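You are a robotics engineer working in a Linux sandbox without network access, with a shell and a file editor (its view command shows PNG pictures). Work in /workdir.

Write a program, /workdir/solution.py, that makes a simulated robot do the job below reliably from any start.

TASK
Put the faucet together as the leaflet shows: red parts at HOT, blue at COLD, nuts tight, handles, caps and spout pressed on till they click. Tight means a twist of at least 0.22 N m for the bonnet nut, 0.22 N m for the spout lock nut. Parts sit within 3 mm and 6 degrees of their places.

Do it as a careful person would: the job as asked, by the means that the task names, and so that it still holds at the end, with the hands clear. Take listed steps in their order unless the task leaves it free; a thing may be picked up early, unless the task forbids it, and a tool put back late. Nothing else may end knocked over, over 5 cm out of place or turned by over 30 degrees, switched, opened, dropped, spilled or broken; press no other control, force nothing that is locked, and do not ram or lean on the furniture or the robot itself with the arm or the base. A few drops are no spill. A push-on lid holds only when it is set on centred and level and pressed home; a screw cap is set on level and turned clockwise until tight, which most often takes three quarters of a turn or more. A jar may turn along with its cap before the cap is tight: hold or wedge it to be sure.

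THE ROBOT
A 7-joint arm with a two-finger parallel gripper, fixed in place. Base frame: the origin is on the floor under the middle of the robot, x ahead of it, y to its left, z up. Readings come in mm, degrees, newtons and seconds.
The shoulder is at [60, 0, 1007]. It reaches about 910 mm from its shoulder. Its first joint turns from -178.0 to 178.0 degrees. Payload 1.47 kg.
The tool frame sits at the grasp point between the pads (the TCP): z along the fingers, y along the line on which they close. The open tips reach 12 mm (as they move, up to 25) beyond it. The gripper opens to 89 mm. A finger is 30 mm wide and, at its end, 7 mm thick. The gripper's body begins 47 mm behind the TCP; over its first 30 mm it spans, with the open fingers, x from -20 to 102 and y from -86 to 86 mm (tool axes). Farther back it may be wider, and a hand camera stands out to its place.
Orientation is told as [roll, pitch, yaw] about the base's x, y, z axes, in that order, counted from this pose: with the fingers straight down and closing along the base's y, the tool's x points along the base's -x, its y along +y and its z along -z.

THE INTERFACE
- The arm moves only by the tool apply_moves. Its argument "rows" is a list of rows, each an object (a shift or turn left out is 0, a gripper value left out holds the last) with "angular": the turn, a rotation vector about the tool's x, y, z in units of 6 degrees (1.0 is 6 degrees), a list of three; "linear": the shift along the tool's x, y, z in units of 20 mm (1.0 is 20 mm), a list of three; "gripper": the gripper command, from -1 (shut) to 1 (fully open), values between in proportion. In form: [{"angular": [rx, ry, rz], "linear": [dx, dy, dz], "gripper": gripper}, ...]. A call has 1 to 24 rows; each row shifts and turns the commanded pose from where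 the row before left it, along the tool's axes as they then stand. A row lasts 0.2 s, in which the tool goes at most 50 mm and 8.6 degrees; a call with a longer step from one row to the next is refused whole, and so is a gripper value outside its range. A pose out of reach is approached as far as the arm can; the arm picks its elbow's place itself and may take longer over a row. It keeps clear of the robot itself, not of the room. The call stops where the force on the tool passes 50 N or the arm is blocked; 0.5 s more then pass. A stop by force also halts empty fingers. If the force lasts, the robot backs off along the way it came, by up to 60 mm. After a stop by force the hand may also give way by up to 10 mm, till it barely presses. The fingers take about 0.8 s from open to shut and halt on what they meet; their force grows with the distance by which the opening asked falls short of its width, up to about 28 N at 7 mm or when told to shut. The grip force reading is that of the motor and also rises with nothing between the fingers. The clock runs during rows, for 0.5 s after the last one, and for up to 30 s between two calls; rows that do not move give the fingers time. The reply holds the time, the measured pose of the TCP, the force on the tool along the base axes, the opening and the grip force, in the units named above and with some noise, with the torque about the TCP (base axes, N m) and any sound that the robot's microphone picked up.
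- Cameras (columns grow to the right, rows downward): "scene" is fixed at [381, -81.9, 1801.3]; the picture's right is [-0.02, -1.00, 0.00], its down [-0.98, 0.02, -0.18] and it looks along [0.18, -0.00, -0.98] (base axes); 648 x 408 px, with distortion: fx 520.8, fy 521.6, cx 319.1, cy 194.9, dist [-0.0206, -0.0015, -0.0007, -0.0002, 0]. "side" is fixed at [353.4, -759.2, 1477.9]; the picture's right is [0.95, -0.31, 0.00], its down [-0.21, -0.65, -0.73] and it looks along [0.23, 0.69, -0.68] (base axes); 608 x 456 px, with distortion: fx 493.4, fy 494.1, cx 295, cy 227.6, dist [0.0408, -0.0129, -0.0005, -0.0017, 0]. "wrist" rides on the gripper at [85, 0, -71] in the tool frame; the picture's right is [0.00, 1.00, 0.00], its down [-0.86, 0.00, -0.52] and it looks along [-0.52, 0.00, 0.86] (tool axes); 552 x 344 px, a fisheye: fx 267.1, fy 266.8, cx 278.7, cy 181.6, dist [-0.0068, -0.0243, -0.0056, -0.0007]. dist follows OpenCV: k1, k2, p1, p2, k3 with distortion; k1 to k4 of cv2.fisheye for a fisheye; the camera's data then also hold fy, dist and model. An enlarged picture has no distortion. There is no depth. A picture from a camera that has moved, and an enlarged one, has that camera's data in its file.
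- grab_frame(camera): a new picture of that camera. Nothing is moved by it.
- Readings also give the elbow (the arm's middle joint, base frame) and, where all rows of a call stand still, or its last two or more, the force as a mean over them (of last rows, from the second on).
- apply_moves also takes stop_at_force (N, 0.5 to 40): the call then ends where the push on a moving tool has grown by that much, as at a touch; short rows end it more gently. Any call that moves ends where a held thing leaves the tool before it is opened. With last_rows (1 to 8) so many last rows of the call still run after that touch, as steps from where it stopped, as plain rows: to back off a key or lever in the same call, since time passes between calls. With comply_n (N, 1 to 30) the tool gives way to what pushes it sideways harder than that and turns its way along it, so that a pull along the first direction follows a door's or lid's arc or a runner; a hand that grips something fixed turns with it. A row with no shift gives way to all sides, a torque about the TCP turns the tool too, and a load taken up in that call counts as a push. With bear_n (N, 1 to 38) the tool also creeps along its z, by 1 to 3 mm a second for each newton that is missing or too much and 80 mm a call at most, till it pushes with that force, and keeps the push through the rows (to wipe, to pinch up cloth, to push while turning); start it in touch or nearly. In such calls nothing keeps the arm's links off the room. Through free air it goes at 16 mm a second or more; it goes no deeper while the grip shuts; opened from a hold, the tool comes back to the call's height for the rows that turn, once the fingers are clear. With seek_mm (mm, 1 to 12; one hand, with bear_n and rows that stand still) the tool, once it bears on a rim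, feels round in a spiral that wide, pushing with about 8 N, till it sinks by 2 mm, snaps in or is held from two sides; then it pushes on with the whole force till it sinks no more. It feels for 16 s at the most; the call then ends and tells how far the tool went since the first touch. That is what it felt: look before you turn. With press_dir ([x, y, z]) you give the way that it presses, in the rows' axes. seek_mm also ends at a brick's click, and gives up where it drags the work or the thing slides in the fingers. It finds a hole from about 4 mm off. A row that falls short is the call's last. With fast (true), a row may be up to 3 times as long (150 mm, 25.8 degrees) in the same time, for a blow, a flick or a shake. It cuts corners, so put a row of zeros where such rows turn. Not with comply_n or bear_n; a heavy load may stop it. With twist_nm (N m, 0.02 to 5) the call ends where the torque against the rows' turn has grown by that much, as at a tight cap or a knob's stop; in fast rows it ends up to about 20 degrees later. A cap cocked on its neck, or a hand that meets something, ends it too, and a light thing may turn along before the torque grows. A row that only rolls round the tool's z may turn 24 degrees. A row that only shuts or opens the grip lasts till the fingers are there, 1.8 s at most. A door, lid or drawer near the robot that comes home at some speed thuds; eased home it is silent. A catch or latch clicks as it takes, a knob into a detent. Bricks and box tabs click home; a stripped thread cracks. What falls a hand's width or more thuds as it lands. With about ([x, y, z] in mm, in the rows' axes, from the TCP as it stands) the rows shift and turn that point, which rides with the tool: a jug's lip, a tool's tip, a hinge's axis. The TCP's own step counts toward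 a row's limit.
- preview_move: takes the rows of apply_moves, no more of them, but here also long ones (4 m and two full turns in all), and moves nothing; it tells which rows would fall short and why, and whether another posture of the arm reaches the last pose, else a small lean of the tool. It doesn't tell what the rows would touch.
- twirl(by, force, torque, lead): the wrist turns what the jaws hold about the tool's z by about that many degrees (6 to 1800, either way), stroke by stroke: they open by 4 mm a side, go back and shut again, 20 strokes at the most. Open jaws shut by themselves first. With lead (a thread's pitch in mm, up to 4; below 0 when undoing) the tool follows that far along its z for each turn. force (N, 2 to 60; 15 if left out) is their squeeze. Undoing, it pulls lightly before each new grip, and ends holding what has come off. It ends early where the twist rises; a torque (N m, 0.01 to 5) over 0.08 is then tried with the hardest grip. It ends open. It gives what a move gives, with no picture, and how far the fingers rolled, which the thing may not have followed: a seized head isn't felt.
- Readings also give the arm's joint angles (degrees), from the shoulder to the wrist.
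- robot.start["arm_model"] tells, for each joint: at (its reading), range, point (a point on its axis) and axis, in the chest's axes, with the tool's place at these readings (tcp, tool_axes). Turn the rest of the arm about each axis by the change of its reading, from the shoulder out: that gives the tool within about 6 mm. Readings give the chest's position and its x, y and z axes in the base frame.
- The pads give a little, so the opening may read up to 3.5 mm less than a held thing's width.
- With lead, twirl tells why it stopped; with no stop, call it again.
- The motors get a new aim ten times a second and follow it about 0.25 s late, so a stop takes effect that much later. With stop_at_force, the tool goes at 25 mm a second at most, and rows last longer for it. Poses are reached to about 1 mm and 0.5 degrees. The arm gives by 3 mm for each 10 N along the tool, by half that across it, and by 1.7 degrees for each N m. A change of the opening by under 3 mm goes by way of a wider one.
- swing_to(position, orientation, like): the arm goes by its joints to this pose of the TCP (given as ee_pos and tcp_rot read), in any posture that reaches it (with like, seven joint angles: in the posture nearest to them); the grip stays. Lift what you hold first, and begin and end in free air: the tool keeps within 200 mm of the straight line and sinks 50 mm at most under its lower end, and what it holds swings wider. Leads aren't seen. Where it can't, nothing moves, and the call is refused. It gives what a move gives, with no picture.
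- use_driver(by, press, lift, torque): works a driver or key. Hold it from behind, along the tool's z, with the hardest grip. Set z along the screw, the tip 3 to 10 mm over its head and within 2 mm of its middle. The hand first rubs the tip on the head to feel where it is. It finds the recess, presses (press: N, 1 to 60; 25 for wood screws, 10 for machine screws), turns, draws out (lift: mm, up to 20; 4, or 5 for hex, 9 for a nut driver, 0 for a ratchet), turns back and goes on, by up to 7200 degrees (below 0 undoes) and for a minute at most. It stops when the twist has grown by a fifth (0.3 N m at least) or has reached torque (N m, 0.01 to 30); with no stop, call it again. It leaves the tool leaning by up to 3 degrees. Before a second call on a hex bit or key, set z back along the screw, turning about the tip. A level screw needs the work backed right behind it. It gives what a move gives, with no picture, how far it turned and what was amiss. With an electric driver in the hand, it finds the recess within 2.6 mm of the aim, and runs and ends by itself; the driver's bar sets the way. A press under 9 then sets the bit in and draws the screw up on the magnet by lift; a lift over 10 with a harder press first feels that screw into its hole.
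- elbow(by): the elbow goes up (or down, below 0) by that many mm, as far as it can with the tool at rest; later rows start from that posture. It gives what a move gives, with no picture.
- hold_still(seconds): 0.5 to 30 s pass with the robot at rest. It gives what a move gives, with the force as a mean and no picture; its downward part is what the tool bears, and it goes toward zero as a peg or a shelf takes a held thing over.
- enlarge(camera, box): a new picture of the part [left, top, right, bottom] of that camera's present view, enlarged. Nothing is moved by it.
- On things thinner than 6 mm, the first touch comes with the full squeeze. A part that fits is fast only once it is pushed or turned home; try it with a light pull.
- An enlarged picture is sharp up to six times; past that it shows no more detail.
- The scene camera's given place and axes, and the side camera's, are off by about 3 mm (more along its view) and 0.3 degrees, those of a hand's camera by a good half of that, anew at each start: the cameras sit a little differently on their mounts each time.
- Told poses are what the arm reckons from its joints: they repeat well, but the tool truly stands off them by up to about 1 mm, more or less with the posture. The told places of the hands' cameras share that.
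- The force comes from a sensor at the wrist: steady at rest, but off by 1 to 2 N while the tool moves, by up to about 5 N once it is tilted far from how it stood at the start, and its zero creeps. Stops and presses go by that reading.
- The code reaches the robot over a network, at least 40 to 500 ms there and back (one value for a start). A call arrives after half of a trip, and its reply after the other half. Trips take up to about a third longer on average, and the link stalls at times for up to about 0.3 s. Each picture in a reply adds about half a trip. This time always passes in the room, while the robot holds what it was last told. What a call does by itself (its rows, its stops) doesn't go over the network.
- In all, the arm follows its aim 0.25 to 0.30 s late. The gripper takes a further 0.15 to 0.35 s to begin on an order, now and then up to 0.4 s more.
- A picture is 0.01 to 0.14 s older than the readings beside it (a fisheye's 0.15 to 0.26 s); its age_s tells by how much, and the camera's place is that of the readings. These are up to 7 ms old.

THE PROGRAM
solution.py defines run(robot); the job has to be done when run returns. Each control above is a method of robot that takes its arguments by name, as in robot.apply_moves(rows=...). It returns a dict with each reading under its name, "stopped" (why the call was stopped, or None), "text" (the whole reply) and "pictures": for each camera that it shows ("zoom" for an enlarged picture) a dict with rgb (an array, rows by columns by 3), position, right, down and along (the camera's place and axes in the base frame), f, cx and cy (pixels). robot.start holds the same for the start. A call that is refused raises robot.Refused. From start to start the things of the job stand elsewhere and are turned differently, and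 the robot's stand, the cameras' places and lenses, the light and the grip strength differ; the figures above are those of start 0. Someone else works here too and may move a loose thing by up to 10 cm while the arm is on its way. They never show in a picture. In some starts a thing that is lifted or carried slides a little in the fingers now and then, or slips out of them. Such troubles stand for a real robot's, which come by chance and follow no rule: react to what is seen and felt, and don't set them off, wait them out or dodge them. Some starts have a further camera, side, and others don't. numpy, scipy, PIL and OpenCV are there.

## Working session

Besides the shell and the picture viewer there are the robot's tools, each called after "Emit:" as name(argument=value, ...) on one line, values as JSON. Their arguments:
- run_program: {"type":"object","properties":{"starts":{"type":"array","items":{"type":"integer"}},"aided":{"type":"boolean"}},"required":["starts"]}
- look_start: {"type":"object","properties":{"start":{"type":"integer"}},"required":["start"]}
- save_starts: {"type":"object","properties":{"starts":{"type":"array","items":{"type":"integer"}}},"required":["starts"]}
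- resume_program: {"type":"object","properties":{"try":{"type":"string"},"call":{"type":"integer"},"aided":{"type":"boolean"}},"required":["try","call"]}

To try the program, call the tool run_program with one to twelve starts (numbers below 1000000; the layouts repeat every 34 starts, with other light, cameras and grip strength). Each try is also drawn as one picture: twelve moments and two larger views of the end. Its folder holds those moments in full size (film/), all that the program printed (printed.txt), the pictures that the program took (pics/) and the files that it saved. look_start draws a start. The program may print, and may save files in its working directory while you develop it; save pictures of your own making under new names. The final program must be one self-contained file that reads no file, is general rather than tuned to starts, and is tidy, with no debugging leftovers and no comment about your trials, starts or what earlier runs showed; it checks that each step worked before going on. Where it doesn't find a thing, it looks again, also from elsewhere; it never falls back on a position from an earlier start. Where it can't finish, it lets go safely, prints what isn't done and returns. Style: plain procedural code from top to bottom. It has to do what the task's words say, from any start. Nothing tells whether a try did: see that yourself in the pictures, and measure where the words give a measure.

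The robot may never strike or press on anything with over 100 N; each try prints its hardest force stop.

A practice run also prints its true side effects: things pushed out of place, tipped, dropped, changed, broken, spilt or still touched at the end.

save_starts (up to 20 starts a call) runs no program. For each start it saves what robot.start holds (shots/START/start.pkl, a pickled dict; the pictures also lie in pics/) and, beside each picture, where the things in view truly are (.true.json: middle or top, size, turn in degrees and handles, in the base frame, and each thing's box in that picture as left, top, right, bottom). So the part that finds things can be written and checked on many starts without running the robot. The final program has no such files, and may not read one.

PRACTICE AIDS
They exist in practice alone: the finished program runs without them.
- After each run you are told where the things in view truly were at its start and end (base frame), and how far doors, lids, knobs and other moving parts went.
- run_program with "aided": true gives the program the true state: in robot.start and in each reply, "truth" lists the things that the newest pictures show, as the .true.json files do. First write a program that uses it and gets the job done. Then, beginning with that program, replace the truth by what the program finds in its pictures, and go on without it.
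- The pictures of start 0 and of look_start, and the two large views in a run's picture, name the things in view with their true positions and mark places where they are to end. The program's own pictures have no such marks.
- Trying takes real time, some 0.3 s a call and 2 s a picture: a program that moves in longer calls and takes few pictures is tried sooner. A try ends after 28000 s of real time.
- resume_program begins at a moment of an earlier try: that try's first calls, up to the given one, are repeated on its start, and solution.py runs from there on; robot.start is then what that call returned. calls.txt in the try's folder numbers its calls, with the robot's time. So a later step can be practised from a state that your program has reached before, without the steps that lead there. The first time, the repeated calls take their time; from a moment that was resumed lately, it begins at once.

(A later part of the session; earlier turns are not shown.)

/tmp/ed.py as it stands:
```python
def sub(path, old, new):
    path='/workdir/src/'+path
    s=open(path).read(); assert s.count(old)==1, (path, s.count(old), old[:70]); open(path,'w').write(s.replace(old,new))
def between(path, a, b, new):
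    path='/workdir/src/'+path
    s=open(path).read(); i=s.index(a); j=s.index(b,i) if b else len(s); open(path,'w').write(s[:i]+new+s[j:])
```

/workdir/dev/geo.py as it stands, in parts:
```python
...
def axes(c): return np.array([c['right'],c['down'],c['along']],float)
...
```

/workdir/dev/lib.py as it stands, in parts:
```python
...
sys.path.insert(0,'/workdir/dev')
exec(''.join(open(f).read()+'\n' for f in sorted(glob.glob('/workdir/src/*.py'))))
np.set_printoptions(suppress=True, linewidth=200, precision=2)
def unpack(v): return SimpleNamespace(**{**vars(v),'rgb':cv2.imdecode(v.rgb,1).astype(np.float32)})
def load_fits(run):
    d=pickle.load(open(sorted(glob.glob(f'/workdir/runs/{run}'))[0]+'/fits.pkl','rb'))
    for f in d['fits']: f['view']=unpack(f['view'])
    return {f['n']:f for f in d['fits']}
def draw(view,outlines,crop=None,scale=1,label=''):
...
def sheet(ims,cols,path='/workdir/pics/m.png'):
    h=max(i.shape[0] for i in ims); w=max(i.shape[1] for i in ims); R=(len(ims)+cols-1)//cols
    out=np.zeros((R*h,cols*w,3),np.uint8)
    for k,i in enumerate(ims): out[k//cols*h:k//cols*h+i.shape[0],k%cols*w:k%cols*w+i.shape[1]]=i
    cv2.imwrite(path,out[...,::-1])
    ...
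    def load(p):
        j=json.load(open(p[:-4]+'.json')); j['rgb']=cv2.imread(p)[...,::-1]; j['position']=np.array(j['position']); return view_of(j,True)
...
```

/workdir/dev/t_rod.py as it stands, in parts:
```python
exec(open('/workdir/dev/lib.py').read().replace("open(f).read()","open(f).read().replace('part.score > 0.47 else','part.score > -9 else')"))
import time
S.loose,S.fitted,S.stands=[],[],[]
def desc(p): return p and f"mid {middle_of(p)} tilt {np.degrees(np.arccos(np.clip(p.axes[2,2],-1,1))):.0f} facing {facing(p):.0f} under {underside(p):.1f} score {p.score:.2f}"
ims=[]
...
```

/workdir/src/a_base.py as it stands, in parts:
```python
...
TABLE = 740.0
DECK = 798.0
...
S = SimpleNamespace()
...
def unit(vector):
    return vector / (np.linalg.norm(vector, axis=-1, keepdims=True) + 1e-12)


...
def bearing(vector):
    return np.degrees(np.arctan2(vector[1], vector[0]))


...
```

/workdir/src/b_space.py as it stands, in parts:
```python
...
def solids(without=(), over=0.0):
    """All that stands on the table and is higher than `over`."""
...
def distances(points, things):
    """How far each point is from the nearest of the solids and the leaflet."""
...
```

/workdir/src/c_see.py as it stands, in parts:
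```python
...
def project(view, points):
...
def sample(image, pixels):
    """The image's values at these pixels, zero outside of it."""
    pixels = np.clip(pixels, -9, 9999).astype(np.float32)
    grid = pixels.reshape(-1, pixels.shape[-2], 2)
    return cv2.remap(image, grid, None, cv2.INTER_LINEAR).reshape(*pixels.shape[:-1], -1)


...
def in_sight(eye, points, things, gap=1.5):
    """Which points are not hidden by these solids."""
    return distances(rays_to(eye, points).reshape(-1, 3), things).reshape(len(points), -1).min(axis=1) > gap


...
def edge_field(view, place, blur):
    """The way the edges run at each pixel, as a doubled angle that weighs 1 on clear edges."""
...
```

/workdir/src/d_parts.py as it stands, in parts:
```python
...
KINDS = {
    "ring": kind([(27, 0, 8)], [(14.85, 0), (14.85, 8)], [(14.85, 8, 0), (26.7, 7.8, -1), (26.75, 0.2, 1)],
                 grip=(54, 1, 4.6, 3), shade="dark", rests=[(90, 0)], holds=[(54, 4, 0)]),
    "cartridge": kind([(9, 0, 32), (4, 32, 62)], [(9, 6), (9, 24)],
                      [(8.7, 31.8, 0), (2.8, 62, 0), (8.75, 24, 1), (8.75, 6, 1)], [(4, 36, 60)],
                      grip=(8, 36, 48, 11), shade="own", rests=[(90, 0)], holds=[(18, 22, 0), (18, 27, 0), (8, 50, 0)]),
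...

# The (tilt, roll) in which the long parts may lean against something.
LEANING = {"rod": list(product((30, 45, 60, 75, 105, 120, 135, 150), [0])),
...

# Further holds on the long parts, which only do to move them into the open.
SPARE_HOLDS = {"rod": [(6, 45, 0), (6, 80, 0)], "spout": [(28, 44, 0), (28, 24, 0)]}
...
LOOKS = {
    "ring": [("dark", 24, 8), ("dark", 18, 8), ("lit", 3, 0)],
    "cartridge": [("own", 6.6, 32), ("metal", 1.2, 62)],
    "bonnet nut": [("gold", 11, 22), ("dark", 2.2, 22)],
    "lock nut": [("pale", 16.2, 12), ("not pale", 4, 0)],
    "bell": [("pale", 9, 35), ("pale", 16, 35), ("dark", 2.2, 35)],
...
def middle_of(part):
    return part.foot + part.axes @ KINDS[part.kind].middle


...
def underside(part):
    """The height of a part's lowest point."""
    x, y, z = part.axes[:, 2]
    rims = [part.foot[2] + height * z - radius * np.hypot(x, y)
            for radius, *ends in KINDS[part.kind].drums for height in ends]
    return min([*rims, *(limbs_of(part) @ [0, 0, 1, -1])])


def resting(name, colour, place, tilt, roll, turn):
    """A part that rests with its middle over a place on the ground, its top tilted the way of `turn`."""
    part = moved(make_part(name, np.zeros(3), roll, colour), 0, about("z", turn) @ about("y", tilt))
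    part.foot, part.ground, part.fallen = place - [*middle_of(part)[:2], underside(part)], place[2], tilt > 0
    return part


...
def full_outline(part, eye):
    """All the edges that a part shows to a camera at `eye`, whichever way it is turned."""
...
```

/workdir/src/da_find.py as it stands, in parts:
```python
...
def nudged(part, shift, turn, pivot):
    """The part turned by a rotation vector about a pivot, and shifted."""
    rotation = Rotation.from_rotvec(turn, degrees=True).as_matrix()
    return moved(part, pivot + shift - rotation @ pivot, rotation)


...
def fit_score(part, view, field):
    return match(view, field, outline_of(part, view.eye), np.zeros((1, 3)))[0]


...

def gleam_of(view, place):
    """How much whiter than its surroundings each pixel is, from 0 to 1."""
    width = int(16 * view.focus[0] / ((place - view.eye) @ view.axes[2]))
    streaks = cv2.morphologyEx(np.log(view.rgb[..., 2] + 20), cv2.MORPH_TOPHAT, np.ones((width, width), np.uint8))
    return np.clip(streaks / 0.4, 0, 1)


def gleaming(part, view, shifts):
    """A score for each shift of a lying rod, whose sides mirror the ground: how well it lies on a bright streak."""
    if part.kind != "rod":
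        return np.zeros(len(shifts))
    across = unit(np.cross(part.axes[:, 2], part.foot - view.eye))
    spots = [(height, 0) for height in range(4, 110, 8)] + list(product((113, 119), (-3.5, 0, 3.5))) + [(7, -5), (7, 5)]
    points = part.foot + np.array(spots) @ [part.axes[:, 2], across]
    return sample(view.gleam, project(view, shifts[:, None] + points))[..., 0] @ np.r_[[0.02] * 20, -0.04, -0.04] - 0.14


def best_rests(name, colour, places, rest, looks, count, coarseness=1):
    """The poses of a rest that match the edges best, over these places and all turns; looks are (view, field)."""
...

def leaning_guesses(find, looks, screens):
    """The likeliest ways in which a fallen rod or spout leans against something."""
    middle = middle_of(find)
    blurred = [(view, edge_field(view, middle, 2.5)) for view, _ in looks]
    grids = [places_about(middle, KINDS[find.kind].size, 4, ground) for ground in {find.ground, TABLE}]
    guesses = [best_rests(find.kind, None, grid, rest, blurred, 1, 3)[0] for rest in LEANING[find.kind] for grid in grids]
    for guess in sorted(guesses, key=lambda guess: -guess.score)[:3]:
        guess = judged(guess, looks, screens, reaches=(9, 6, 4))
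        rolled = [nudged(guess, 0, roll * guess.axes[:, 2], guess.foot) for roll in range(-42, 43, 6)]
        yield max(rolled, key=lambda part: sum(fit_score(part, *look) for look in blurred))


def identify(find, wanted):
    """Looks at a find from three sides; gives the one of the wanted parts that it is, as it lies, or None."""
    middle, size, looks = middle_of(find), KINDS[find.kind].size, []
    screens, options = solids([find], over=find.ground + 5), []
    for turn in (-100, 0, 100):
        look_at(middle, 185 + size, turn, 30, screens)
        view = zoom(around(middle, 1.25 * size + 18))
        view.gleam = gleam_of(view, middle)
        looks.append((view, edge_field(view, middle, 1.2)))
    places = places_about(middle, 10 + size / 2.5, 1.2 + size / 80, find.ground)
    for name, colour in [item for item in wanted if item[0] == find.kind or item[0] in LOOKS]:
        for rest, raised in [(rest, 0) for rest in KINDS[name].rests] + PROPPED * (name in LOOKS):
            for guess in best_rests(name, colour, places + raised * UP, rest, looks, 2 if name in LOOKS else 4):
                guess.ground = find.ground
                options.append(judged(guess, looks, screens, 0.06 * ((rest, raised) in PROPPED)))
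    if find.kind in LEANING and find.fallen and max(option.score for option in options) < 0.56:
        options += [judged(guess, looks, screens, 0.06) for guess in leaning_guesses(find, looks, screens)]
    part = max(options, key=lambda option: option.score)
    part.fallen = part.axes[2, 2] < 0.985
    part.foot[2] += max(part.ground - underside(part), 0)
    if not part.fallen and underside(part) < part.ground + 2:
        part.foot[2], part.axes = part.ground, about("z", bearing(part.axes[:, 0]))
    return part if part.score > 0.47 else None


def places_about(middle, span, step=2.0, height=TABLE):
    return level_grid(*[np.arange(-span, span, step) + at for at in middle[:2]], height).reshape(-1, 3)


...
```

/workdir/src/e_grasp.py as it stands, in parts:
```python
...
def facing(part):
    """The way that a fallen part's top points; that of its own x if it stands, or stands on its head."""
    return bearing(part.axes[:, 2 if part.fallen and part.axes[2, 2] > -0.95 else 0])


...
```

```bash
cd /workdir; cat > /tmp/t147.py <<'E'
exec(open('/workdir/dev/lib.py').read().replace("open(f).read()","open(f).read().replace('part.score > 0.47 else','part.score > -9 else')"))
S.loose,S.fitted,S.stands=[],[],[]
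def desc(p): return p and f"mid {middle_of(p)} tilt {np.degrees(np.arccos(np.clip(p.axes[2,2],-1,1))):.0f} facing {facing(p):.0f} under {underside(p):.1f} score {p.score:.2f}"
F=load_fits('070_start147'); ims=[]
J=judged
def judged(p,*a,**k):
    d=desc(p); r=J(p,*a,**k); print('   ',d,'->',desc(r)); return r
for n in (87,90):
    f=F[n]; vs=[unpack(v) for v in f['views']]; it=iter(vs)
    look_at=lambda *a,**k:None; zoom=lambda *a:next(it); around=lambda *a:None; solids=lambda *a,**k:f['screens']
    p=identify(f['part'],f['wanted']); print(n,desc(p))
    for v in vs: ims.append(draw(v,[full_outline(p,v.eye)],scale=400/v.rgb.shape[1]))
sheet(ims,3)
print(F[87]['screens'].round())
d=pickle.load(open('/workdir/runs/070_start147/fits.pkl','rb')); print(d['frame'].T@(np.array([436,261,777])-d['origin']))
E
python3 /tmp/t147.py
```

```text
    mid [ -6.13  87.68 859.  ] tilt 0 facing 0 under 798.0 score 0.23 -> mid [ -5.98  89.04 859.95] tilt 2 facing -1 under 798.9 score 0.16
    mid [-41.56  52.25 803.55] tilt 88 facing -87 under 798.0 score 0.37 -> mid [-41.46  54.14 803.61] tilt 88 facing -85 under 798.1 score 0.34
    mid [-35.65  83.74 803.55] tilt 88 facing 62 under 798.0 score 0.37 -> mid [-34.99  84.01 803.55] tilt 88 facing 62 under 797.9 score 0.41
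    mid [-43.52  69.96 803.55] tilt 88 facing 85 under 798.0 score 0.31 -> mid [-42.07  70.01 803.54] tilt 88 facing 84 under 798.0 score 0.29
    mid [-45.49  68.   803.55] tilt 88 facing -113 under 798.0 score 0.28 -> mid [-44.6   68.12 803.59] tilt 88 facing -114 under 798.0 score -0.71
    mid [-42.02 111.66 788.44] tilt 135 facing 90 under 740.0 score 0.47 -> mid [-39.04 112.55 787.61] tilt 135 facing 90 under 739.1 score 0.37
    mid [-39.04 112.55 787.61] tilt 135 facing 90 under 739.1 score 0.37 -> mid [-38.85 112.41 787.64] tilt 135 facing 89 under 739.3 score 0.30
    mid [-30.02  75.66 794.33] tilt 30 facing -108 under 740.0 score 0.46 -> mid [-29.06  77.85 798.24] tilt 33 facing -102 under 745.3 score 0.32
    mid [-29.06  77.85 798.24] tilt 33 facing -102 under 745.3 score 0.32 -> mid [-28.88  78.69 797.97] tilt 33 facing -102 under 745.3 score 0.27
    mid [-42.02 115.66 785.25] tilt 45 facing -90 under 740.0 score 0.45 -> mid [-39.83 116.58 787.07] tilt 47 facing -87 under 743.0 score 0.35
    mid [-39.83 116.58 787.07] tilt 47 facing -87 under 743.0 score 0.35 -> mid [-38.9  116.58 787.4 ] tilt 46 facing -86 under 743.0 score 0.29
87 mid [-34.99  84.01 803.61] tilt 88 facing 62 under 798.0 score 0.41
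    mid [ -7.59  91.95 859.  ] tilt 0 facing 0 under 798.0 score 0.34 -> mid [ -7.77  94.94 859.79] tilt 3 facing 0 under 798.7 score 0.12
    mid [-35.15  84.07 803.55] tilt 88 facing 59 under 798.0 score 0.33 -> mid [-35.45  83.39 803.52] tilt 88 facing 59 under 798.0 score 0.33
    mid [-39.08  64.39 803.55] tilt 88 facing -87 under 798.0 score 0.32 -> mid [-39.47  64.93 803.49] tilt 88 facing -86 under 797.9 score 0.33
    mid [ -7.59 129.34 803.55] tilt 88 facing -119 under 798.0 score 0.30 -> mid [ -7.63 129.41 803.63] tilt 88 facing -119 under 798.0 score 0.27
    mid [-43.02  64.39 803.55] tilt 88 facing 81 under 798.0 score 0.27 -> mid [-41.99  66.69 803.51] tilt 88 facing 82 under 797.9 score 0.28
    mid [-41.52 113.52 785.25] tilt 45 facing -90 under 740.0 score 0.44 -> mid [-40.83 116.15 783.06] tilt 46 facing -89 under 738.9 score 0.39
    mid [-40.83 116.15 783.06] tilt 46 facing -89 under 738.9 score 0.39 -> mid [-40.46 115.88 782.33] tilt 47 facing -89 under 738.9 score 0.35
    mid [-61.52  49.52 773.1 ] tilt 60 facing 36 under 740.0 score 0.44 -> mid [-63.06  50.32 775.6 ] tilt 61 facing 35 under 743.8 score 0.48
    mid [-63.06  50.32 775.6 ] tilt 61 facing 35 under 743.8 score 0.48 -> mid [-63.33  50.49 775.47] tilt 61 facing 35 under 743.1 score 0.40
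    mid [-25.52  85.52 796.58] tilt 150 facing 108 under 740.0 score 0.42 -> mid [-26.37  87.2  789.75] tilt 152 facing 106 under 732.5 score -0.05
    mid [-26.37  87.2  789.75] tilt 152 facing 106 under 732.5 score -0.05 -> mid [-26.4   87.04 789.99] tilt 152 facing 106 under 732.7 score -0.10
90 mid [-63.33  50.49 775.47] tilt 61 facing 35 under 743.1 score 0.40
[[   0.  102.    0.    0.   14.  740.  822.    0.]
 [   0. -102.    0.    0.   14.  740.  822.    0.]
 [   0.    0.    0.    0.   14.  740.  822.    0.]
 [   0.    0.    0.    0.    8.  740.  858.    0.]
 [  55. -250.    0.    0.   14.  748.  809.    0.]
 [  55. -250.    0.    0.    0.  814.  814.   10.]
 [  55. -250.    0.    0.    0.  826.  826.   10.]
 [  54. -250.    0.    0.    0.  835.  835.   10.]
 [  51. -250.    0.    0.    0.  844.  844.   10.]
 [  47. -250.    0.    0.    0.  852.  852.   10.]
 [  41. -250.    0.    0.    0.  858.  858.   10.]
 [  34. -250.    0.    0.    0.  864.  864.   10.]
 [  26. -250.    0.    0.    0.  868.  868.   10.]
 [  17. -250.    0.    0.    0.  871.  871.   10.]
 [   9. -250.    0.    0.    0.  871.  871.   10.]
 [  -0. -250.    0.    0.    0.  870.  870.   10.]
 [  -9. -250.    0.    0.    0.  867.  867.   10.]
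 [ -17. -250.    0.    0.    0.  863.  863.   10.]
 [ -23. -250.    0.    0.    0.  857.  857.   10.]
 [ -29. -250.    0.    0.    0.  849.  849.   10.]
 [ -33. -250.    0.    0.    0.  841.  841.   10.]
 [ -35. -250.    0.    0.    0.  832.  832.   10.]
 [   0.  102.    0.    0.   27.  798.  806.    0.]
 [   0.    0.    0.    0.   27.  798.  806.    0.]
 [   0. -102.    0.    0.   27.  798.  806.    0.]
 [   0.  102.    0.    0.    9.  798.  830.    0.]
 [   0.  102.    0.    0.    4.  830.  860.    0.]
 [   0. -102.    0.    0.    9.  798.  830.    0.]
 [   0. -102.    0.    0.    4.  830.  860.    0.]
 [   0.  102.    0.    0.   18.  812.  834.    0.]
 [   0. -102.    0.    0.   18.  812.  834.    0.]
 [   0.    0.    0.    0.   18.  806.  818.    0.]
 [   0.  102.    0.    0.   26.  806.  810.    0.]
 [   0.  102.    0.    0.   22.  810.  841.    0.]
 [   0. -102.    0.    0.   26.  806.  810.    0.]
 [   0. -102.    0.    0.   22.  810.  841.    0.]
 [   0.    0.    0.    0.   26.  806.  810.    0.]
 [   0.    0.    0.    0.   22.  810.  828.    0.]
 [   0.  102.    0.    0.   11.  846.  872.    0.]
 [  14.  102.    0.    0.    0.  864.  864.    3.]
 [  19.  102.    0.    0.    0.  864.  864.    4.]
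 [  24.  102.    0.    0.    0.  864.  864.    5.]
 [   0.  116.    0.    0.    0.  864.  864.    3.]
 [   0.  121.    0.    0.    0.  864.  864.    4.]
 [   0.  126.    0.    0.    0.  864.  864.    5.]
 [ -14.  102.    0.    0.    0.  864.  864.    3.]
 [ -19.  102.    0.    0.    0.  864.  864.    4.]
 [ -24.  102.    0.    0.    0.  864.  864.    5.]
 [  -0.   88.    0.    0.    0.  864.  864.    3.]
 [  -0.   83.    0.    0.    0.  864.  864.    4.]
 [  -0.   78.    0.    0.    0.  864.  864.    5.]
 [   0. -102.    0.    0.   11.  846.  872.    0.]
 [  14. -102.    0.    0.    0.  864.  864.    3.]
 [  19. -102.    0.    0.    0.  864.  864.    4.]
 [  24. -102.    0.    0.    0.  864.  864.    5.]
 [   0.  -88.    0.    0.    0.  864.  864.    3.]
 [   0.  -83.    0.    0.    0.  864.  864.    4.]
 [   0.  -78.    0.    0.    0.  864.  864.    5.]
 [ -14. -102.    0.    0.    0.  864.  864.    3.]
 [ -19. -102.    0.    0.    0.  864.  864.    4.]
 [ -24. -102.    0.    0.    0.  864.  864.    5.]
 [  -0. -116.    0.    0.    0.  864.  864.    3.]
 [  -0. -121.    0.    0.    0.  864.  864.    4.]
 [  -0. -126.    0.    0.    0.  864.  864.    5.]
 [   0.  102.    0.    0.    4.  867.  873.    0.]
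 [   0.  102.    0.    0.    9.  873.  881.    0.]
 [   0. -102.    0.    0.    4.  867.  873.    0.]
 [   0. -102.    0.    0.    9.  873.  881.    0.]]
[-72.76  44.56 777.  ]
```

```bash
cd /workdir; grep -a "identify.*rod.*-> *rod" runs/*/log.txt | awk '{for(i=1;i<=NF;i++) if($i=="tilt") t=$(i+1); if (t<84||t>92) print}' | sed 's/  */ /g' | cut -c1-220 | head -20; grep -n "def in_sight" -A14 src/c_see.py; grep -n "def sample" -A8 src/c_see.py; grep -n "def look_at" -A32 src/c_see.py
```

```text
69:def in_sight(eye, points, things, gap=1.5):
70-    """Which points are not hidden by these solids."""
71-    return distances(rays_to(eye, points).reshape(-1, 3), things).reshape(len(points), -1).min(axis=1) > gap
72-
73-
74-def past_fingers(eye, points):
75-    """Which points are not hidden by the fingers."""
76-    x, y, z = np.moveaxis((rays_to(eye, points) - S.tcp) @ S.axes, -1, 0)
77-    aside = np.abs(y) - S.opening / 2
78-    return ~((np.abs(x) < 17) & (aside > -0.7) & (aside < 18) & (z < tip_reach(S.opening) + 2)).any(axis=1)
79-
80-
81-def look_at(place, distance, turn=0.0, slant=0.0, screens=None):
82-    """Points the hand's camera at a place past any screens; if it can, `slant` off the vertical from the side `turn`."""
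83-    right_posture()
33:def sample(image, pixels):
34-    """The image's values at these pixels, zero outside of it."""
35-    pixels = np.clip(pixels, -9, 9999).astype(np.float32)
36-    grid = pixels.reshape(-1, pixels.shape[-2], 2)
37-    return cv2.remap(image, grid, None, cv2.INTER_LINEAR).reshape(*pixels.shape[:-1], -1)
38-
39-
40-def in_picture(view, pixels):
41-    return ((pixels > 2) & (pixels < np.array(view.rgb.shape[1::-1]) - 3)).all(axis=-1)
81:def look_at(place, distance, turn=0.0, slant=0.0, screens=None):
82-    """Points the hand's camera at a place past any screens; if it can, `slant` off the vertical from the side `turn`."""
83-    right_posture()
84-    things, balls = solids(), hand_balls(WIDE_OPEN)
85-    wanted = about("z", outward(place) + turn) @ about("y", slant) @ -UP
86-    options = []
87-    for side, lean in product(range(-120, 121, 20), range(-12, 63, 6)):
88-        axes = hand_axes(outward(place) + side, lean)
89-        sight = axes @ about("y", -18) @ UP
90-        pose = make_pose(place - distance * sight - axes @ S.lens.eye, outward(place) + side, lean)
91-        hidden = screens is not None and not in_sight(place - distance * sight, place[None], screens)[0]
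92-        options.append((np.linalg.norm(sight - wanted) + abs(side - turn) / 600 + 2 * hidden, pose))
93-    for _, pose in sorted(options, key=lambda option: option[0]):
94-        if reachable(pose) and room(pose, balls, things) > 20 and can_travel(pose, WIDE_OPEN):
95-            travel(pose, WIDE_OPEN)
96-            return
97-    raise Trouble("no place to look from")
98-
99-
100-# ---------------------------------------------------------------- fitting outlines to edges
101-
102-def circle(centre, radius, start=0, end=360, count=36):
103-    """Points of a level circle, each with its tangent."""
104-    angles = np.radians(start + (end - start) * (np.arange(count) + 0.5) / count)
105-    spokes = np.c_[np.cos(angles), np.sin(angles), 0 * angles]
106-    return np.c_[centre + radius * spokes, np.cross(UP, spokes)]
107-
108-
109-def line(start, end, count=10):
110-    points = np.linspace(start, end, count + 2)[1:-1]
111-    return np.c_[points, np.tile(unit(np.subtract(end, start)), (count, 1))]
112-
113-
```

```bash
cd /workdir; cat > /tmp/e3.py <<'E'
exec(open('/tmp/ed.py').read())
between('da_find.py','def leaning_guesses(find, looks, screens):','def identify(find, wanted):','''def leaning_rods(find, looks):
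    """The ways in which a rod may lean: along the lines from the table on which all the looks show a bright streak."""
    points = np.vstack([places_about(middle_of(find), 100, 2.0, z) for z in np.arange(TABLE + 4, DECK + 30, 2)])
    bright = np.min([sample(view.gleam, project(view, points[:, None]))[:, 0, 0] for view, _ in looks], axis=0)
    points = points[np.argsort(-bright)[:4000]]
    points = points[distances(points, solids([find])) > 3][:1500]
    lows, highs = np.random.default_rng(0).choice(points, (2, 6000))
    ways = unit(highs - lows) * np.sign(highs - lows)[:, 2:]
    feet, ways = (lows - ways * (lows[:, 2:] - TABLE - 3) / np.maximum(ways[:, 2:], 0.01))[ways[:, 2] > 0.15], ways[ways[:, 2] > 0.15]
    rods = feet[:, None] + ways[:, None] * np.arange(2, 122, 4.0)[:, None]
    scores = np.min([sample(view.gleam, project(view, rods)) for view, _ in looks], axis=0).mean(axis=(1, 2))
    for best in np.argsort(-scores)[:3]:
        for way in (ways[best], -ways[best]):
            yield resting("rod", None, np.r_[rods[best, 15, :2], TABLE], np.degrees(np.arccos(way[2])), 0, bearing(way))


def leaning_spouts(find, looks, screens):
    """The likeliest ways in which a fallen spout leans against something."""
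    middle = middle_of(find)
    blurred = [(view, edge_field(view, middle, 2.5)) for view, _ in looks]
    places = places_about(middle, KINDS["spout"].size, 4, find.ground)
    guesses = [best_rests("spout", None, places, rest, blurred, 1, 3)[0] for rest in LEANING]
    for guess in sorted(guesses, key=lambda guess: -guess.score)[:3]:
        guess = judged(guess, looks, screens, reaches=(9, 6, 4))
        rolled = [nudged(guess, 0, roll * guess.axes[:, 2], guess.foot) for roll in range(-42, 43, 6)]
        yield max(rolled, key=lambda part: sum(fit_score(part, *look) for look in blurred))


''')
sub('da_find.py','''    if find.kind in LEANING and find.fallen and max(option.score for option in options) < 0.56:
        options += [judged(guess, looks, screens, 0.06) for guess in leaning_guesses(find, looks, screens)]
''','''    if find.kind not in LOOKS and find.fallen and max(option.score for option in options) < 0.56:
        guesses = leaning_rods(find, looks) if find.kind == "rod" else leaning_spouts(find, looks, screens)
        options += [judged(guess, looks, screens, 0.06 * (find.kind == "spout")) for guess in guesses]
''')
between('d_parts.py','# The (tilt, roll) in which the long parts may lean','# Further holds','''# The (tilt, roll) in which the spout may lean against something.
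LEANING = list(product((65, 85, 105, 125, 145), (-70, -45, -15, 15, 45, 70)))

''')
E
python3 /tmp/e3.py; grep -n "def leaning\|def identify" src/da_find.py; sed -i "s/solids=lambda \*a,\*\*k:f\['screens'\]/solids=lambda *a,**k:f['screens'] if k else np.vstack([f['screens'],S0([])[:3]])/; s/^J=judged/J=judged; S0=solids/; s/^print(F.87.*//; s/for n in (87,90)/for n in (87,90,101)/" /tmp/t147.py; time python3 /tmp/t147.py | grep -v "tilt 88.*tilt 88\|tilt 0"
```

```text
175:def leaning_rods(find, looks):
191:def leaning_spouts(find, looks, screens):
203:def identify(find, wanted):Traceback (most recent call last):
  File "/tmp/t147.py", line 11, in <module>
    p=identify(f['part'],f['wanted']); print(n,desc(p))
  File "<string>", line 1088, in identify
  File "<string>", line 1046, in leaning_rods
  File "<string>", line 421, in sample
cv2.error: OpenCV(4.12.0) /io/opencv/modules/imgproc/src/imgwarp.cpp:1713: error: (-215:Assertion failed) dst.cols < SHRT_MAX && dst.rows < SHRT_MAX && src.cols < SHRT_MAX && src.rows < SHRT_MAX in function 'remap'


real	0m6.274s
user	0m5.759s
sys	0m0.564s
```

```bash
cd /workdir; cat > /tmp/e4.py <<'E'
exec(open('/tmp/ed.py').read())
between('da_find.py','def leaning_rods(find, looks):','def leaning_spouts(','''def leaning_rods(find, looks):
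    """The ways in which a rod may lean: along the lines from the table on which all the looks show a bright streak."""
    def bright(points):
        return np.min([sample(view.gleam, project(view, points))[..., 0] for view, _ in looks], axis=0)

    points = np.array([places_about(middle_of(find), 100, 2.0, z) for z in np.arange(TABLE + 4, DECK + 30, 2)])
    points = points.reshape(-1, 3)[np.argsort(-bright(points).ravel())[:4000]]
    ends = np.random.default_rng(0).choice(points[distances(points, solids([find])) > 3][:1500], (2, 8000))
    ways = unit(ends[1] - ends[0])
    starts, ways = ends[0][ways[:, 2] > 0.15], ways[ways[:, 2] > 0.15]
    rods = starts[:, None] + ways[:, None] * (np.arange(2, 122, 4.0) - (starts[:, 2:] - TABLE - 3) / ways[:, 2:])[..., None]
    for best in np.argsort(-bright(rods).mean(axis=1))[:3]:
        for way in (ways[best], -ways[best]):
            yield resting("rod", None, np.r_[rods[best, 15, :2], TABLE], np.degrees(np.arccos(way[2])), 0, bearing(way))


''')
E
python3 /tmp/e4.py; time python3 /tmp/t147.py | grep -v "tilt 88.*tilt 88\|tilt 0"
```

```text
    mid [-28.28  81.95 798.55] tilt 19 facing -108 under 740.0 score 0.60 -> mid [-28.74  81.07 797.39] tilt 19 facing -110 under 738.9 score 0.28
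    mid [-28.28  81.95 800.04] tilt 161 facing 72 under 740.0 score 0.60 -> mid [-28.11  82.53 801.08] tilt 161 facing 74 under 740.9 score 0.36
    mid [-40.56 112.11 778.38] tilt 54 facing -90 under 740.0 score 0.60 -> mid [-39.65 111.92 779.26] tilt 53 facing -88 under 740.3 score 0.40
    mid [-40.56 112.11 782.02] tilt 126 facing 90 under 740.0 score 0.60 -> mid [-39.24 112.19 779.27] tilt 127 facing 89 under 736.2 score 0.26
    mid [-33.66 113.59 778.47] tilt 54 facing -78 under 740.0 score 0.60 -> mid [-33.57 113.03 781.22] tilt 52 facing -79 under 741.3 score 0.40
    mid [-33.66 113.59 782.1 ] tilt 126 facing 102 under 740.0 score 0.60 -> mid [-33.39 113.77 779.79] tilt 127 facing 101 under 736.8 score 0.24
87 mid [-34.99  84.01 803.61] tilt 88 facing 62 under 798.0 score 0.41
    mid [-29.39  86.98 797.83] tilt 22 facing -108 under 740.0 score 0.60 -> mid [-28.43  88.11 797.45] tilt 23 facing -115 under 740.0 score 0.40
    mid [-29.39  86.98 799.49] tilt 158 facing 72 under 740.0 score 0.60 -> mid [-28.49  86.65 802.71] tilt 156 facing 68 under 743.9 score 0.25
    mid [-29.32  83.92 795.6 ] tilt 27 facing -104 under 740.0 score 0.60 -> mid [-28.    86.43 795.86] tilt 30 facing -106 under 741.6 score 0.31
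    mid [-29.32  83.92 797.66] tilt 153 facing 76 under 740.0 score 0.60 -> mid [-27.66  85.42 801.71] tilt 152 facing 77 under 744.3 score 0.30
    mid [-28.27  88.33 796.83] tilt 24 facing -108 under 740.0 score 0.60 -> mid [-27.82  90.34 795.61] tilt 26 facing -111 under 739.5 score 0.38
    mid [-28.27  88.33 798.68] tilt 156 facing 72 under 740.0 score 0.60 -> mid [-27.96  87.85 803.51] tilt 155 facing 75 under 745.1 score 0.24
90 mid [-28.43  88.11 797.45] tilt 23 facing -115 under 740.0 score 0.40
    mid [-41.17 111.92 775.46] tilt 57 facing -91 under 740.0 score 0.60 -> mid [-41.48 113.55 773.97] tilt 58 facing -90 under 738.9 score 0.44
    mid [-41.17 111.92 779.25] tilt 123 facing 89 under 740.0 score 0.60 -> mid [-39.29 111.51 777.75] tilt 124 facing 89 under 737.3 score 0.36
    mid [-40.51 117.68 784.41] tilt 46 facing -90 under 740.0 score 0.60 -> mid [-40.04 116.58 785.32] tilt 46 facing -89 under 740.8 score 0.41
    mid [-40.51 117.68 787.65] tilt 134 facing 90 under 740.0 score 0.60 -> mid [-39.15 115.74 786.25] tilt 135 facing 90 under 737.9 score 0.41
    mid [-40.51 116.81 780.63] tilt 51 facing -90 under 740.0 score 0.60 -> mid [-40.46 115.5  782.73] tilt 51 facing -89 under 741.8 score 0.40
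    mid [-40.51 116.81 784.13] tilt 129 facing 90 under 740.0 score 0.60 -> mid [-39.14 114.12 782.93] tilt 129 facing 90 under 738.5 score 0.41
101 mid [-41.48 113.55 775.09] tilt 58 facing -90 under 740.0 score 0.44
[-72.76  44.56 777.  ]
real	0m19.681s
user	0m18.662s
sys	0m0.841s
```

```bash
cd /workdir; sed -n 1,68p src/c_see.py
```

```text
# ---------------------------------------------------------------- cameras

def view_of(picture, on_hand):
    """A picture with its camera in the deck's frame."""
    eye = S.frame.T @ (picture["position"] - S.origin)
    axes = np.array([picture["right"], picture["down"], picture["along"]]) @ S.frame
    rgb = cv2.GaussianBlur(picture["rgb"].astype(np.float32), (0, 0), 0.8) * np.float32(S.balance if on_hand else 1)
    view = SimpleNamespace(
        rgb=rgb, eye=eye, axes=axes, hand=S.axes,
        focus=np.array([picture["f"], picture.get("fy", picture["f"])]), centre=np.array([picture["cx"], picture["cy"]]),
        model=picture.get("model"), dist=picture.get("dist"))
    return remounted(view, S.mount) if on_hand else view


def remounted(view, error):
    """A view of the hand's camera, shifted and turned by an error told in the tool's frame."""
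    turn = Rotation.from_rotvec(view.hand @ error[3:6], degrees=True).as_matrix()
    return SimpleNamespace(**{**vars(view), "eye": view.eye + view.hand @ error[:3], "axes": view.axes @ turn.T})


def project(view, points):
    local = (points - view.eye) @ view.axes.T
    flat = local[..., :2] / np.maximum(local[..., 2:], 1e-3)
    radius = np.linalg.norm(flat, axis=-1, keepdims=True) + 1e-9
    if view.model == "fisheye":
        angle = np.arctan(radius)
        flat = flat / radius * angle * np.polyval([*view.dist[::-1], 1], angle ** 2)
    elif view.model:
        flat = flat * np.polyval([view.dist[1], view.dist[0], 1], np.minimum(radius, 1.2) ** 2)
    return flat * view.focus + view.centre


def sample(image, pixels):
    """The image's values at these pixels, zero outside of it."""
    pixels = np.clip(pixels, -9, 9999).astype(np.float32)
    grid = pixels.reshape(-1, pixels.shape[-2], 2)
    return cv2.remap(image, grid, None, cv2.INTER_LINEAR).reshape(*pixels.shape[:-1], -1)


def in_picture(view, pixels):
    return ((pixels > 2) & (pixels < np.array(view.rgb.shape[1::-1]) - 3)).all(axis=-1)


def grab(camera):
    return view_of(listen(S.robot.grab_frame(camera=camera))["pictures"][camera], camera == "wrist")


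def zoom(points):
    """An enlarged picture of the hand's camera that shows these points."""
    pixels = project(S.lens, (np.asarray(points) - S.tcp) @ S.axes)
    low, high = pixels.min(axis=0), pixels.max(axis=0)
    size = np.array(S.lens.rgb.shape[1::-1])
    middle, half = np.clip((low + high) / 2, 30, size - 30), np.maximum((high - low) / 2 + 4, 30)
    box = np.r_[np.maximum(middle - half, 0), np.minimum(middle + half, size)]
    reply = listen(S.robot.enlarge(camera="wrist", box=[int(side) for side in box]))
    return view_of(reply["pictures"]["zoom"], True)


def around(place, radius):
    """Points on the outline of a ball, as the hand's camera sees it."""
    return place + radius * np.vstack([S.axes @ S.lens.axes[:2].T @ [a, b] for a, b in ((1, 0), (-1, 0), (0, 1), (0, -1))])


def rays_to(eye, points):
    """Points on the first stretch of the way from each of these points to the camera."""
    return points[:, None] + np.linspace(5, 140, 46)[:, None] * unit(eye - points)[:, None]
```

```bash
cd /workdir; cat > /tmp/e4.py <<'E'
exec(open('/tmp/ed.py').read())
between('da_find.py','def leaning_rods(find, looks):','def leaning_spouts(','''def over_bare_table(view, things):
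    """Which pixels of an enlarged picture show the table, if none but these solids stand on it."""
    size = view.rgb.shape[1::-1]
    pixels = np.stack(np.meshgrid(*[np.linspace(0, side, 70) for side in size]), axis=-1).reshape(-1, 2)
    rays = np.c_[(pixels - view.centre) / view.focus, np.ones(len(pixels))] @ view.axes
    bare = in_sight(view.eye, view.eye + rays * (TABLE - view.eye[2]) / rays[:, 2:], things, 3)
    return cv2.resize(np.float32(bare).reshape(70, 70), size) > 0.9


def leaning_rods(find, looks):
    """The ways in which a rod may lean: along the lines up from the table on which the looks show a bright streak."""
    streaks = [(view, np.where(over_bare_table(view, solids([find])), view.gleam, 9)) for view, _ in looks]

    def bright(points):
        values = np.array([sample(streak, project(view, points))[..., 0] for view, streak in streaks])
        return values.min(axis=0) * ((values <= 1).sum(axis=0) > 1)

    points = np.array([places_about(middle_of(find), 100, 2.0, z) for z in np.arange(TABLE + 4, DECK + 30, 2)])
    ends = np.random.default_rng(0).choice(points.reshape(-1, 3)[np.argsort(-bright(points).ravel())[:800]], (2, 9000))
    ways = unit(ends[1] - ends[0])
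    starts, ways = ends[0][ways[:, 2] > 0.15], ways[ways[:, 2] > 0.15]
    rods = starts[:, None] + ways[:, None] * (np.arange(2, 122, 4.0) - (starts[:, 2:] - TABLE - 3) / ways[:, 2:])[..., None]
    for best in np.argsort(-bright(rods).mean(axis=1))[:3]:
        for way in (ways[best], -ways[best]):
            yield resting("rod", None, np.r_[rods[best, 15, :2], TABLE], np.degrees(np.arccos(way[2])), 0, bearing(way))


''')
E
python3 /tmp/e4.py; time python3 /tmp/t147.py | grep -v "tilt 88.*tilt 88\|tilt 0"
```

```text
    mid [-49.37  62.31 763.48] tilt 70 facing 30 under 740.0 score 0.60 -> mid [-49.5   61.74 763.14] tilt 68 facing 30 under 737.6 score 0.38
    mid [-49.37  62.31 767.71] tilt 110 facing -150 under 740.0 score 0.60 -> mid [-49.16  61.53 766.69] tilt 110 facing -150 under 738.8 score 0.35
    mid [-49.39  62.3  766.94] tilt 67 facing 30 under 740.0 score 0.60 -> mid [-51.38  60.87 766.64] tilt 62 facing 32 under 735.6 score 0.26
    mid [-49.39  62.3  771.07] tilt 113 facing -150 under 740.0 score 0.60 -> mid [-49.24  61.76 772.74] tilt 114 facing -149 under 740.8 score 0.35
    mid [-46.77  63.79 762.63] tilt 71 facing 31 under 740.0 score 0.60 -> mid [-48.75  62.24 763.48] tilt 69 facing 31 under 738.7 score 0.38
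    mid [-46.77  63.79 766.89] tilt 109 facing -149 under 740.0 score 0.60 -> mid [-46.75  63.46 766.74] tilt 108 facing -149 under 741.0 score 0.35
87 mid [-34.99  84.01 803.61] tilt 88 facing 62 under 798.0 score 0.41
    mid [ -2.06 164.37 798.82] tilt 18 facing -90 under 740.0 score 0.60 -> mid [ -1.57 165.18 797.84] tilt 18 facing -92 under 739.0 score 0.17
    mid [ -2.06 164.37 800.24] tilt 162 facing 90 under 740.0 score 0.60 -> mid [ -2.29 163.42 798.13] tilt 163 facing -90 under 737.5 score 0.05
    mid [ -0.87 164.61 798.21] tilt 20 facing -63 under 740.0 score 0.60 -> mid [ -0.79 164.31 797.51] tilt 19 facing -60 under 739.0 score 0.17
    mid [ -0.87 164.61 799.78] tilt 160 facing 117 under 740.0 score 0.60 -> mid [ -1.61 163.76 802.93] tilt 159 facing 114 under 743.4 score 0.12
    mid [  1.13 164.61 798.21] tilt 20 facing -63 under 740.0 score 0.60 -> mid [  0.8  163.91 797.44] tilt 20 facing -60 under 739.2 score 0.15
    mid [  1.13 164.61 799.78] tilt 160 facing 117 under 740.0 score 0.60 -> mid [  1.09 165.68 800.06] tilt 158 facing 118 under 740.8 score 0.18
90 mid [-39.47  64.93 803.56] tilt 88 facing -86 under 798.0 score 0.33
    mid [-45.87  64.63 764.64] tilt 69 facing 32 under 740.0 score 0.60 -> mid [-47.09  64.79 766.31] tilt 66 facing 33 under 738.6 score 0.33
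    mid [-45.87  64.63 768.84] tilt 111 facing -148 under 740.0 score 0.60 -> mid [-46.83  64.48 770.24] tilt 111 facing -147 under 741.2 score 0.38
    mid [-48.51  66.38 768.44] tilt 65 facing 36 under 740.0 score 0.60 -> mid [-49.3   65.71 768.68] tilt 63 facing 35 under 738.0 score 0.33
    mid [-48.51  66.38 772.52] tilt 115 facing -144 under 740.0 score 0.60 -> mid [-48.83  66.33 773.42] tilt 113 facing -144 under 742.4 score 0.30
    mid [-50.51  64.38 768.44] tilt 65 facing 36 under 740.0 score 0.60 -> mid [-50.43  62.99 767.91] tilt 67 facing 35 under 741.2 score 0.44
    mid [-50.51  64.38 772.52] tilt 115 facing -144 under 740.0 score 0.60 -> mid [-52.6   63.64 772.68] tilt 116 facing -144 under 738.8 score 0.40
101 mid [-50.43  62.99 767.91] tilt 67 facing 35 under 741.2 score 0.44
[-72.76  44.56 777.  ]
real	0m22.180s
user	0m20.567s
sys	0m1.606s
```

```bash
cd /workdir; cat > /tmp/t147b.py <<'E'
exec(open('/workdir/dev/lib.py').read())
S.loose,S.fitted,S.stands=[],[],[]
def desc(p): return p and f"mid {middle_of(p)} tilt {np.degrees(np.arccos(np.clip(p.axes[2,2],-1,1))):.0f} facing {facing(p):.0f} under {underside(p):.1f} score {p.score:.2f}"
F=load_fits('070_start147'); ims=[]
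for n in (87,):
    f=F[n]; vs=[unpack(v) for v in f['views']]; m=middle_of(f['part'])
    for v in vs: v.gleam=gleam_of(v,m); print(v.eye, v.rgb.shape)
    looks=[(v,edge_field(v,m,1.2)) for v in vs]
    for tilt in (52,56,60):
        g=resting('rod',None,np.array([-72.8,44.6,740]),tilt,0,35); p=judged(g,looks,f['screens'],0,(6,4)); print(desc(p))
    for v in vs: ims.append(draw(v,[full_outline(p,v.eye)],scale=450/v.rgb.shape[1]))
    things=np.vstack([f['screens'],solids([])[:3]])
    for v in vs:
        w=SimpleNamespace(**vars(v)); w.rgb=np.dstack([v.gleam*255,v.gleam*255,255*~over_bare_table(v,things)]); ims.append(draw(w,[],scale=450/v.rgb.shape[1]))
sheet(ims,3)
E
python3 /tmp/t147b.py
```

```text
[ -65.06  -49.63 1015.25] (552, 552, 3)
[  91.52   58.21 1016.65] (552, 552, 3)
[ -42.74  195.12 1015.24] (552, 552, 3)
mid [-72.29  46.12 776.74] tilt 53 facing 30 under 737.4 score 0.46
mid [-73.07  46.15 776.09] tilt 54 facing 28 under 737.7 score 0.66
mid [-71.11  45.3  774.12] tilt 56 facing 35 under 737.8 score 0.39
```

View /workdir/pics/m.png

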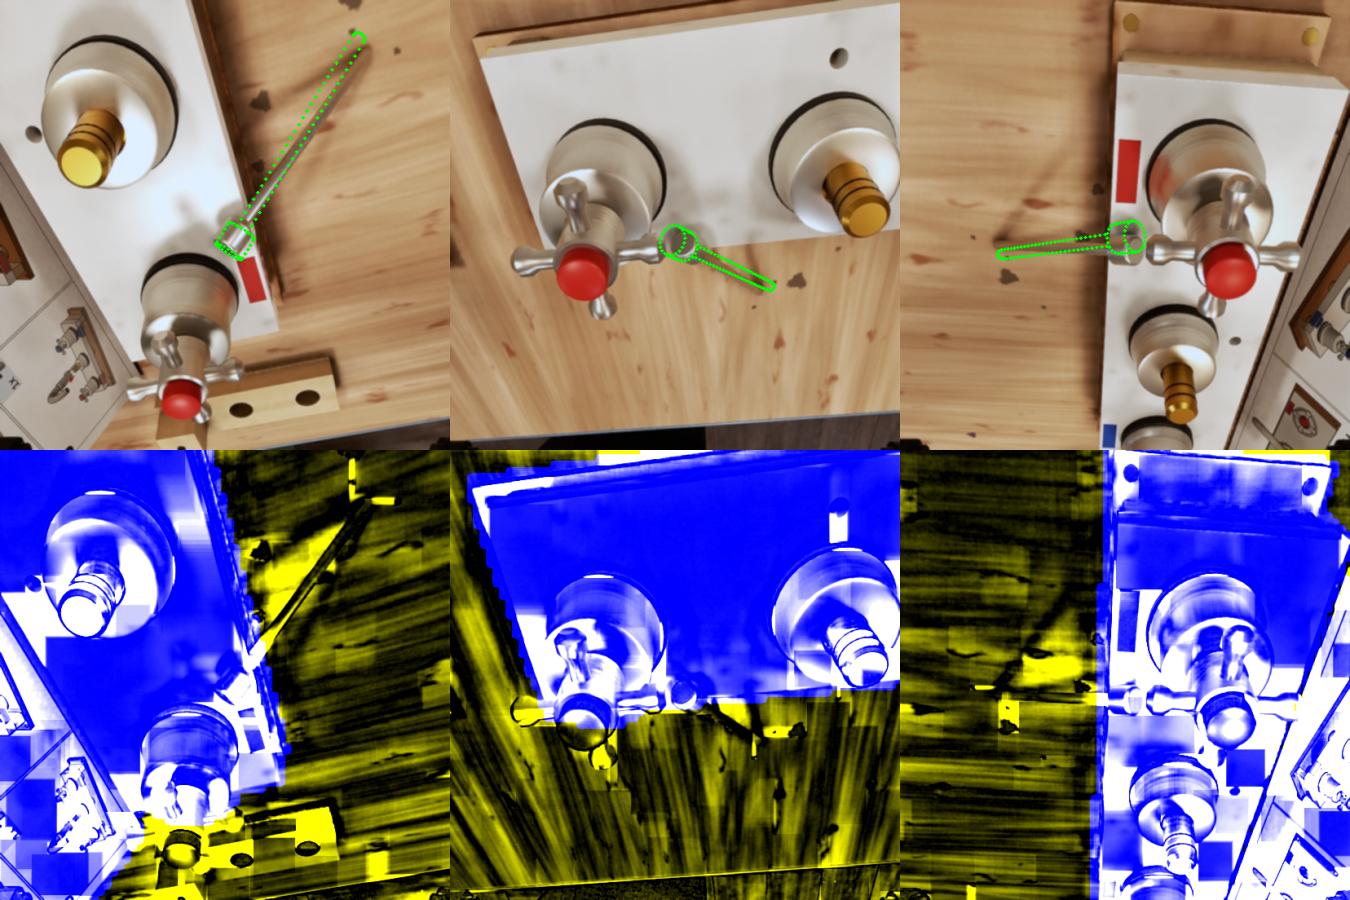

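```bash
cd /workdir; cat > /tmp/e4.py <<'E'
exec(open('/tmp/ed.py').read())
between('da_find.py','def leaning_rods(find, looks):','def leaning_spouts(','''def leaning_rods(find, looks):
    """The ways in which a rod may lean: along the lines up from the table on which the looks show a dark streak."""
    middle, things = middle_of(find), solids([find])
    streaks = [(view, np.where(over_bare_table(view, things), streaks_of(view, middle, -np.log(view.rgb[..., 0] + 20)), 9))
               for view, _ in looks]

    def dark(points):
        values = np.array([sample(streak, project(view, points))[..., 0] for view, streak in streaks])
        return values.min(axis=0) * ((values <= 1).sum(axis=0) > 1)

    points = np.array([places_about(middle, 100, 2.0, z) for z in np.arange(TABLE + 8, DECK + 30, 2)])
    ends = np.random.default_rng(0).choice(points.reshape(-1, 3)[np.argsort(-dark(points).ravel())[:1500]], (2, 30000))
    ways = unit(ends[1] - ends[0])
    starts, ways = ends[0][ways[:, 2] > 0.15], ways[ways[:, 2] > 0.15]
    rods = starts[:, None] + ways[:, None] * (np.arange(2, 122, 4.0) - (starts[:, 2:] - TABLE - 3) / ways[:, 2:])[..., None]
    for best in np.argsort(-dark(rods).mean(axis=1))[:4]:
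        for way in (ways[best], -ways[best]):
            yield resting("rod", None, np.r_[rods[best, 15, :2], TABLE], np.degrees(np.arccos(way[2])), 0, bearing(way))


''')
between('da_find.py','def gleam_of(view, place):','def gleaming(','''def streaks_of(view, place, values):
    """How far each pixel's value stands out from its surroundings, from 0 to 1."""
    width = int(16 * view.focus[0] / ((place - view.eye) @ view.axes[2]))
    return np.clip(cv2.morphologyEx(values, cv2.MORPH_TOPHAT, np.ones((width, width), np.uint8)) / 0.4, 0, 1)


''')
sub('da_find.py','view.gleam = gleam_of(view, middle)','view.gleam = streaks_of(view, middle, np.log(view.rgb[..., 2] + 20))')
E
python3 /tmp/e4.py; sed -i 's/for n in (87,90,101)/for n in [n for n in F if F[n]["who"]=="identify" and middle_of(F[n]["part"])[0]<-20 and middle_of(F[n]["part"])[1]>0][:5]/' /tmp/t147.py; time python3 /tmp/t147.py | grep -v "tilt 88.*tilt 88\|tilt 0" | cut -c1-150 | grep -v "tilt 1[0-9][0-9]"
```

```text
    mid [-51.64  50.06 758.42] tilt 75 facing 92 under 740.0 score 0.60 -> mid [-49.67  49.89 759.37] tilt 78 facing 92 under 743.6 score 0.27
    mid [-51.47  37.25 757.7 ] tilt 76 facing 91 under 740.0 score 0.60 -> mid [-49.95  37.32 761.04] tilt 78 facing 92 under 745.3 score 0.22
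    mid [-51.41  41.9  755.43] tilt 78 facing 91 under 740.0 score 0.60 -> mid [-49.69  42.74 757.15] tilt 80 facing 92 under 743.3 score 0.25
    mid [-51.54  42.59 758.5 ] tilt 75 facing 92 under 740.0 score 0.60 -> mid [-50.    42.27 762.13] tilt 75 facing 93 under 743.8 score 0.25
87 mid [-34.99  84.01 803.61] tilt 88 facing 62 under 798.0 score 0.41
    mid [-52.06  56.74 801.04] tilt 5 facing -90 under 740.0 score 0.60 -> mid [-51.06  57.27 802.88] tilt 3 facing -103 under 741.8 score 0.40
    mid [-52.06  56.26 801.07] tilt 3 facing -90 under 740.0 score 0.60 -> mid [-52.2   56.69 802.12] tilt 3 facing -77 under 741.0 score 0.44
    mid [-52.06  63.49 758.94] tilt 75 facing -90 under 740.0 score 0.60 -> mid [-52.6   63.47 759.73] tilt 76 facing -89 under 742.2 score 0.32
    mid [-52.06  57.1  801.01] tilt 5 facing -90 under 740.0 score 0.60 -> mid [-51.98  56.76 802.81] tilt 3 facing -81 under 741.7 score 0.43
    mid [-51.41  42.73 754.9 ] tilt 79 facing 91 under 740.0 score 0.60 -> mid [-49.38  43.   757.38] tilt 81 facing 92 under 744.4 score 0.21
    mid [-52.51  40.62 766.  ] tilt 68 facing -90 under 740.0 score 0.60 -> mid [-52.38  41.89 765.3 ] tilt 68 facing -88 under 739.9 score 0.32
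    mid [-52.51  40.56 766.14] tilt 67 facing -90 under 740.0 score 0.60 -> mid [-52.2   39.93 768.28] tilt 66 facing -88 under 740.6 score 0.34
    mid [-51.51  45.05 759.64] tilt 74 facing 91 under 740.0 score 0.60 -> mid [-48.76  42.29 763.57] tilt 77 facing 91 under 746.8 score 0.26
101 mid [-37.01  82.05 803.59] tilt 88 facing 60 under 798.0 score 0.37
    mid [-127.33   56.21  745.55] tilt 88 facing -5 under 740.0 score 0.26 -> mid [-127.63   56.1   745.5 ] tilt 87 facing -5 under 739.8 score 0.05
    mid [-68.62  46.3  778.02] tilt 54 facing 29 under 740.0 score 0.60 -> mid [-72.81  46.39 776.33] tilt 54 facing 28 under 737.9 score 0.74
    mid [-67.4   47.18 778.29] tilt 54 facing 27 under 740.0 score 0.60 -> mid [-69.79  47.97 778.82] tilt 54 facing 28 under 740.5 score 0.59
    mid [-66.91  48.48 778.32] tilt 54 facing 28 under 740.0 score 0.60 -> mid [-69.42  48.17 779.11] tilt 54 facing 28 under 740.8 score 0.57
    mid [-65.99  48.04 781.09] tilt 51 facing 28 under 740.0 score 0.60 -> mid [-67.96  48.94 780.31] tilt 54 facing 28 under 741.9 score 0.54
111 mid [-72.81  46.39 778.42] tilt 54 facing 28 under 740.0 score 0.74
[-72.76  44.56 777.  ]
real	0m35.008s
user	0m32.820s
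sys	0m2.430s
```

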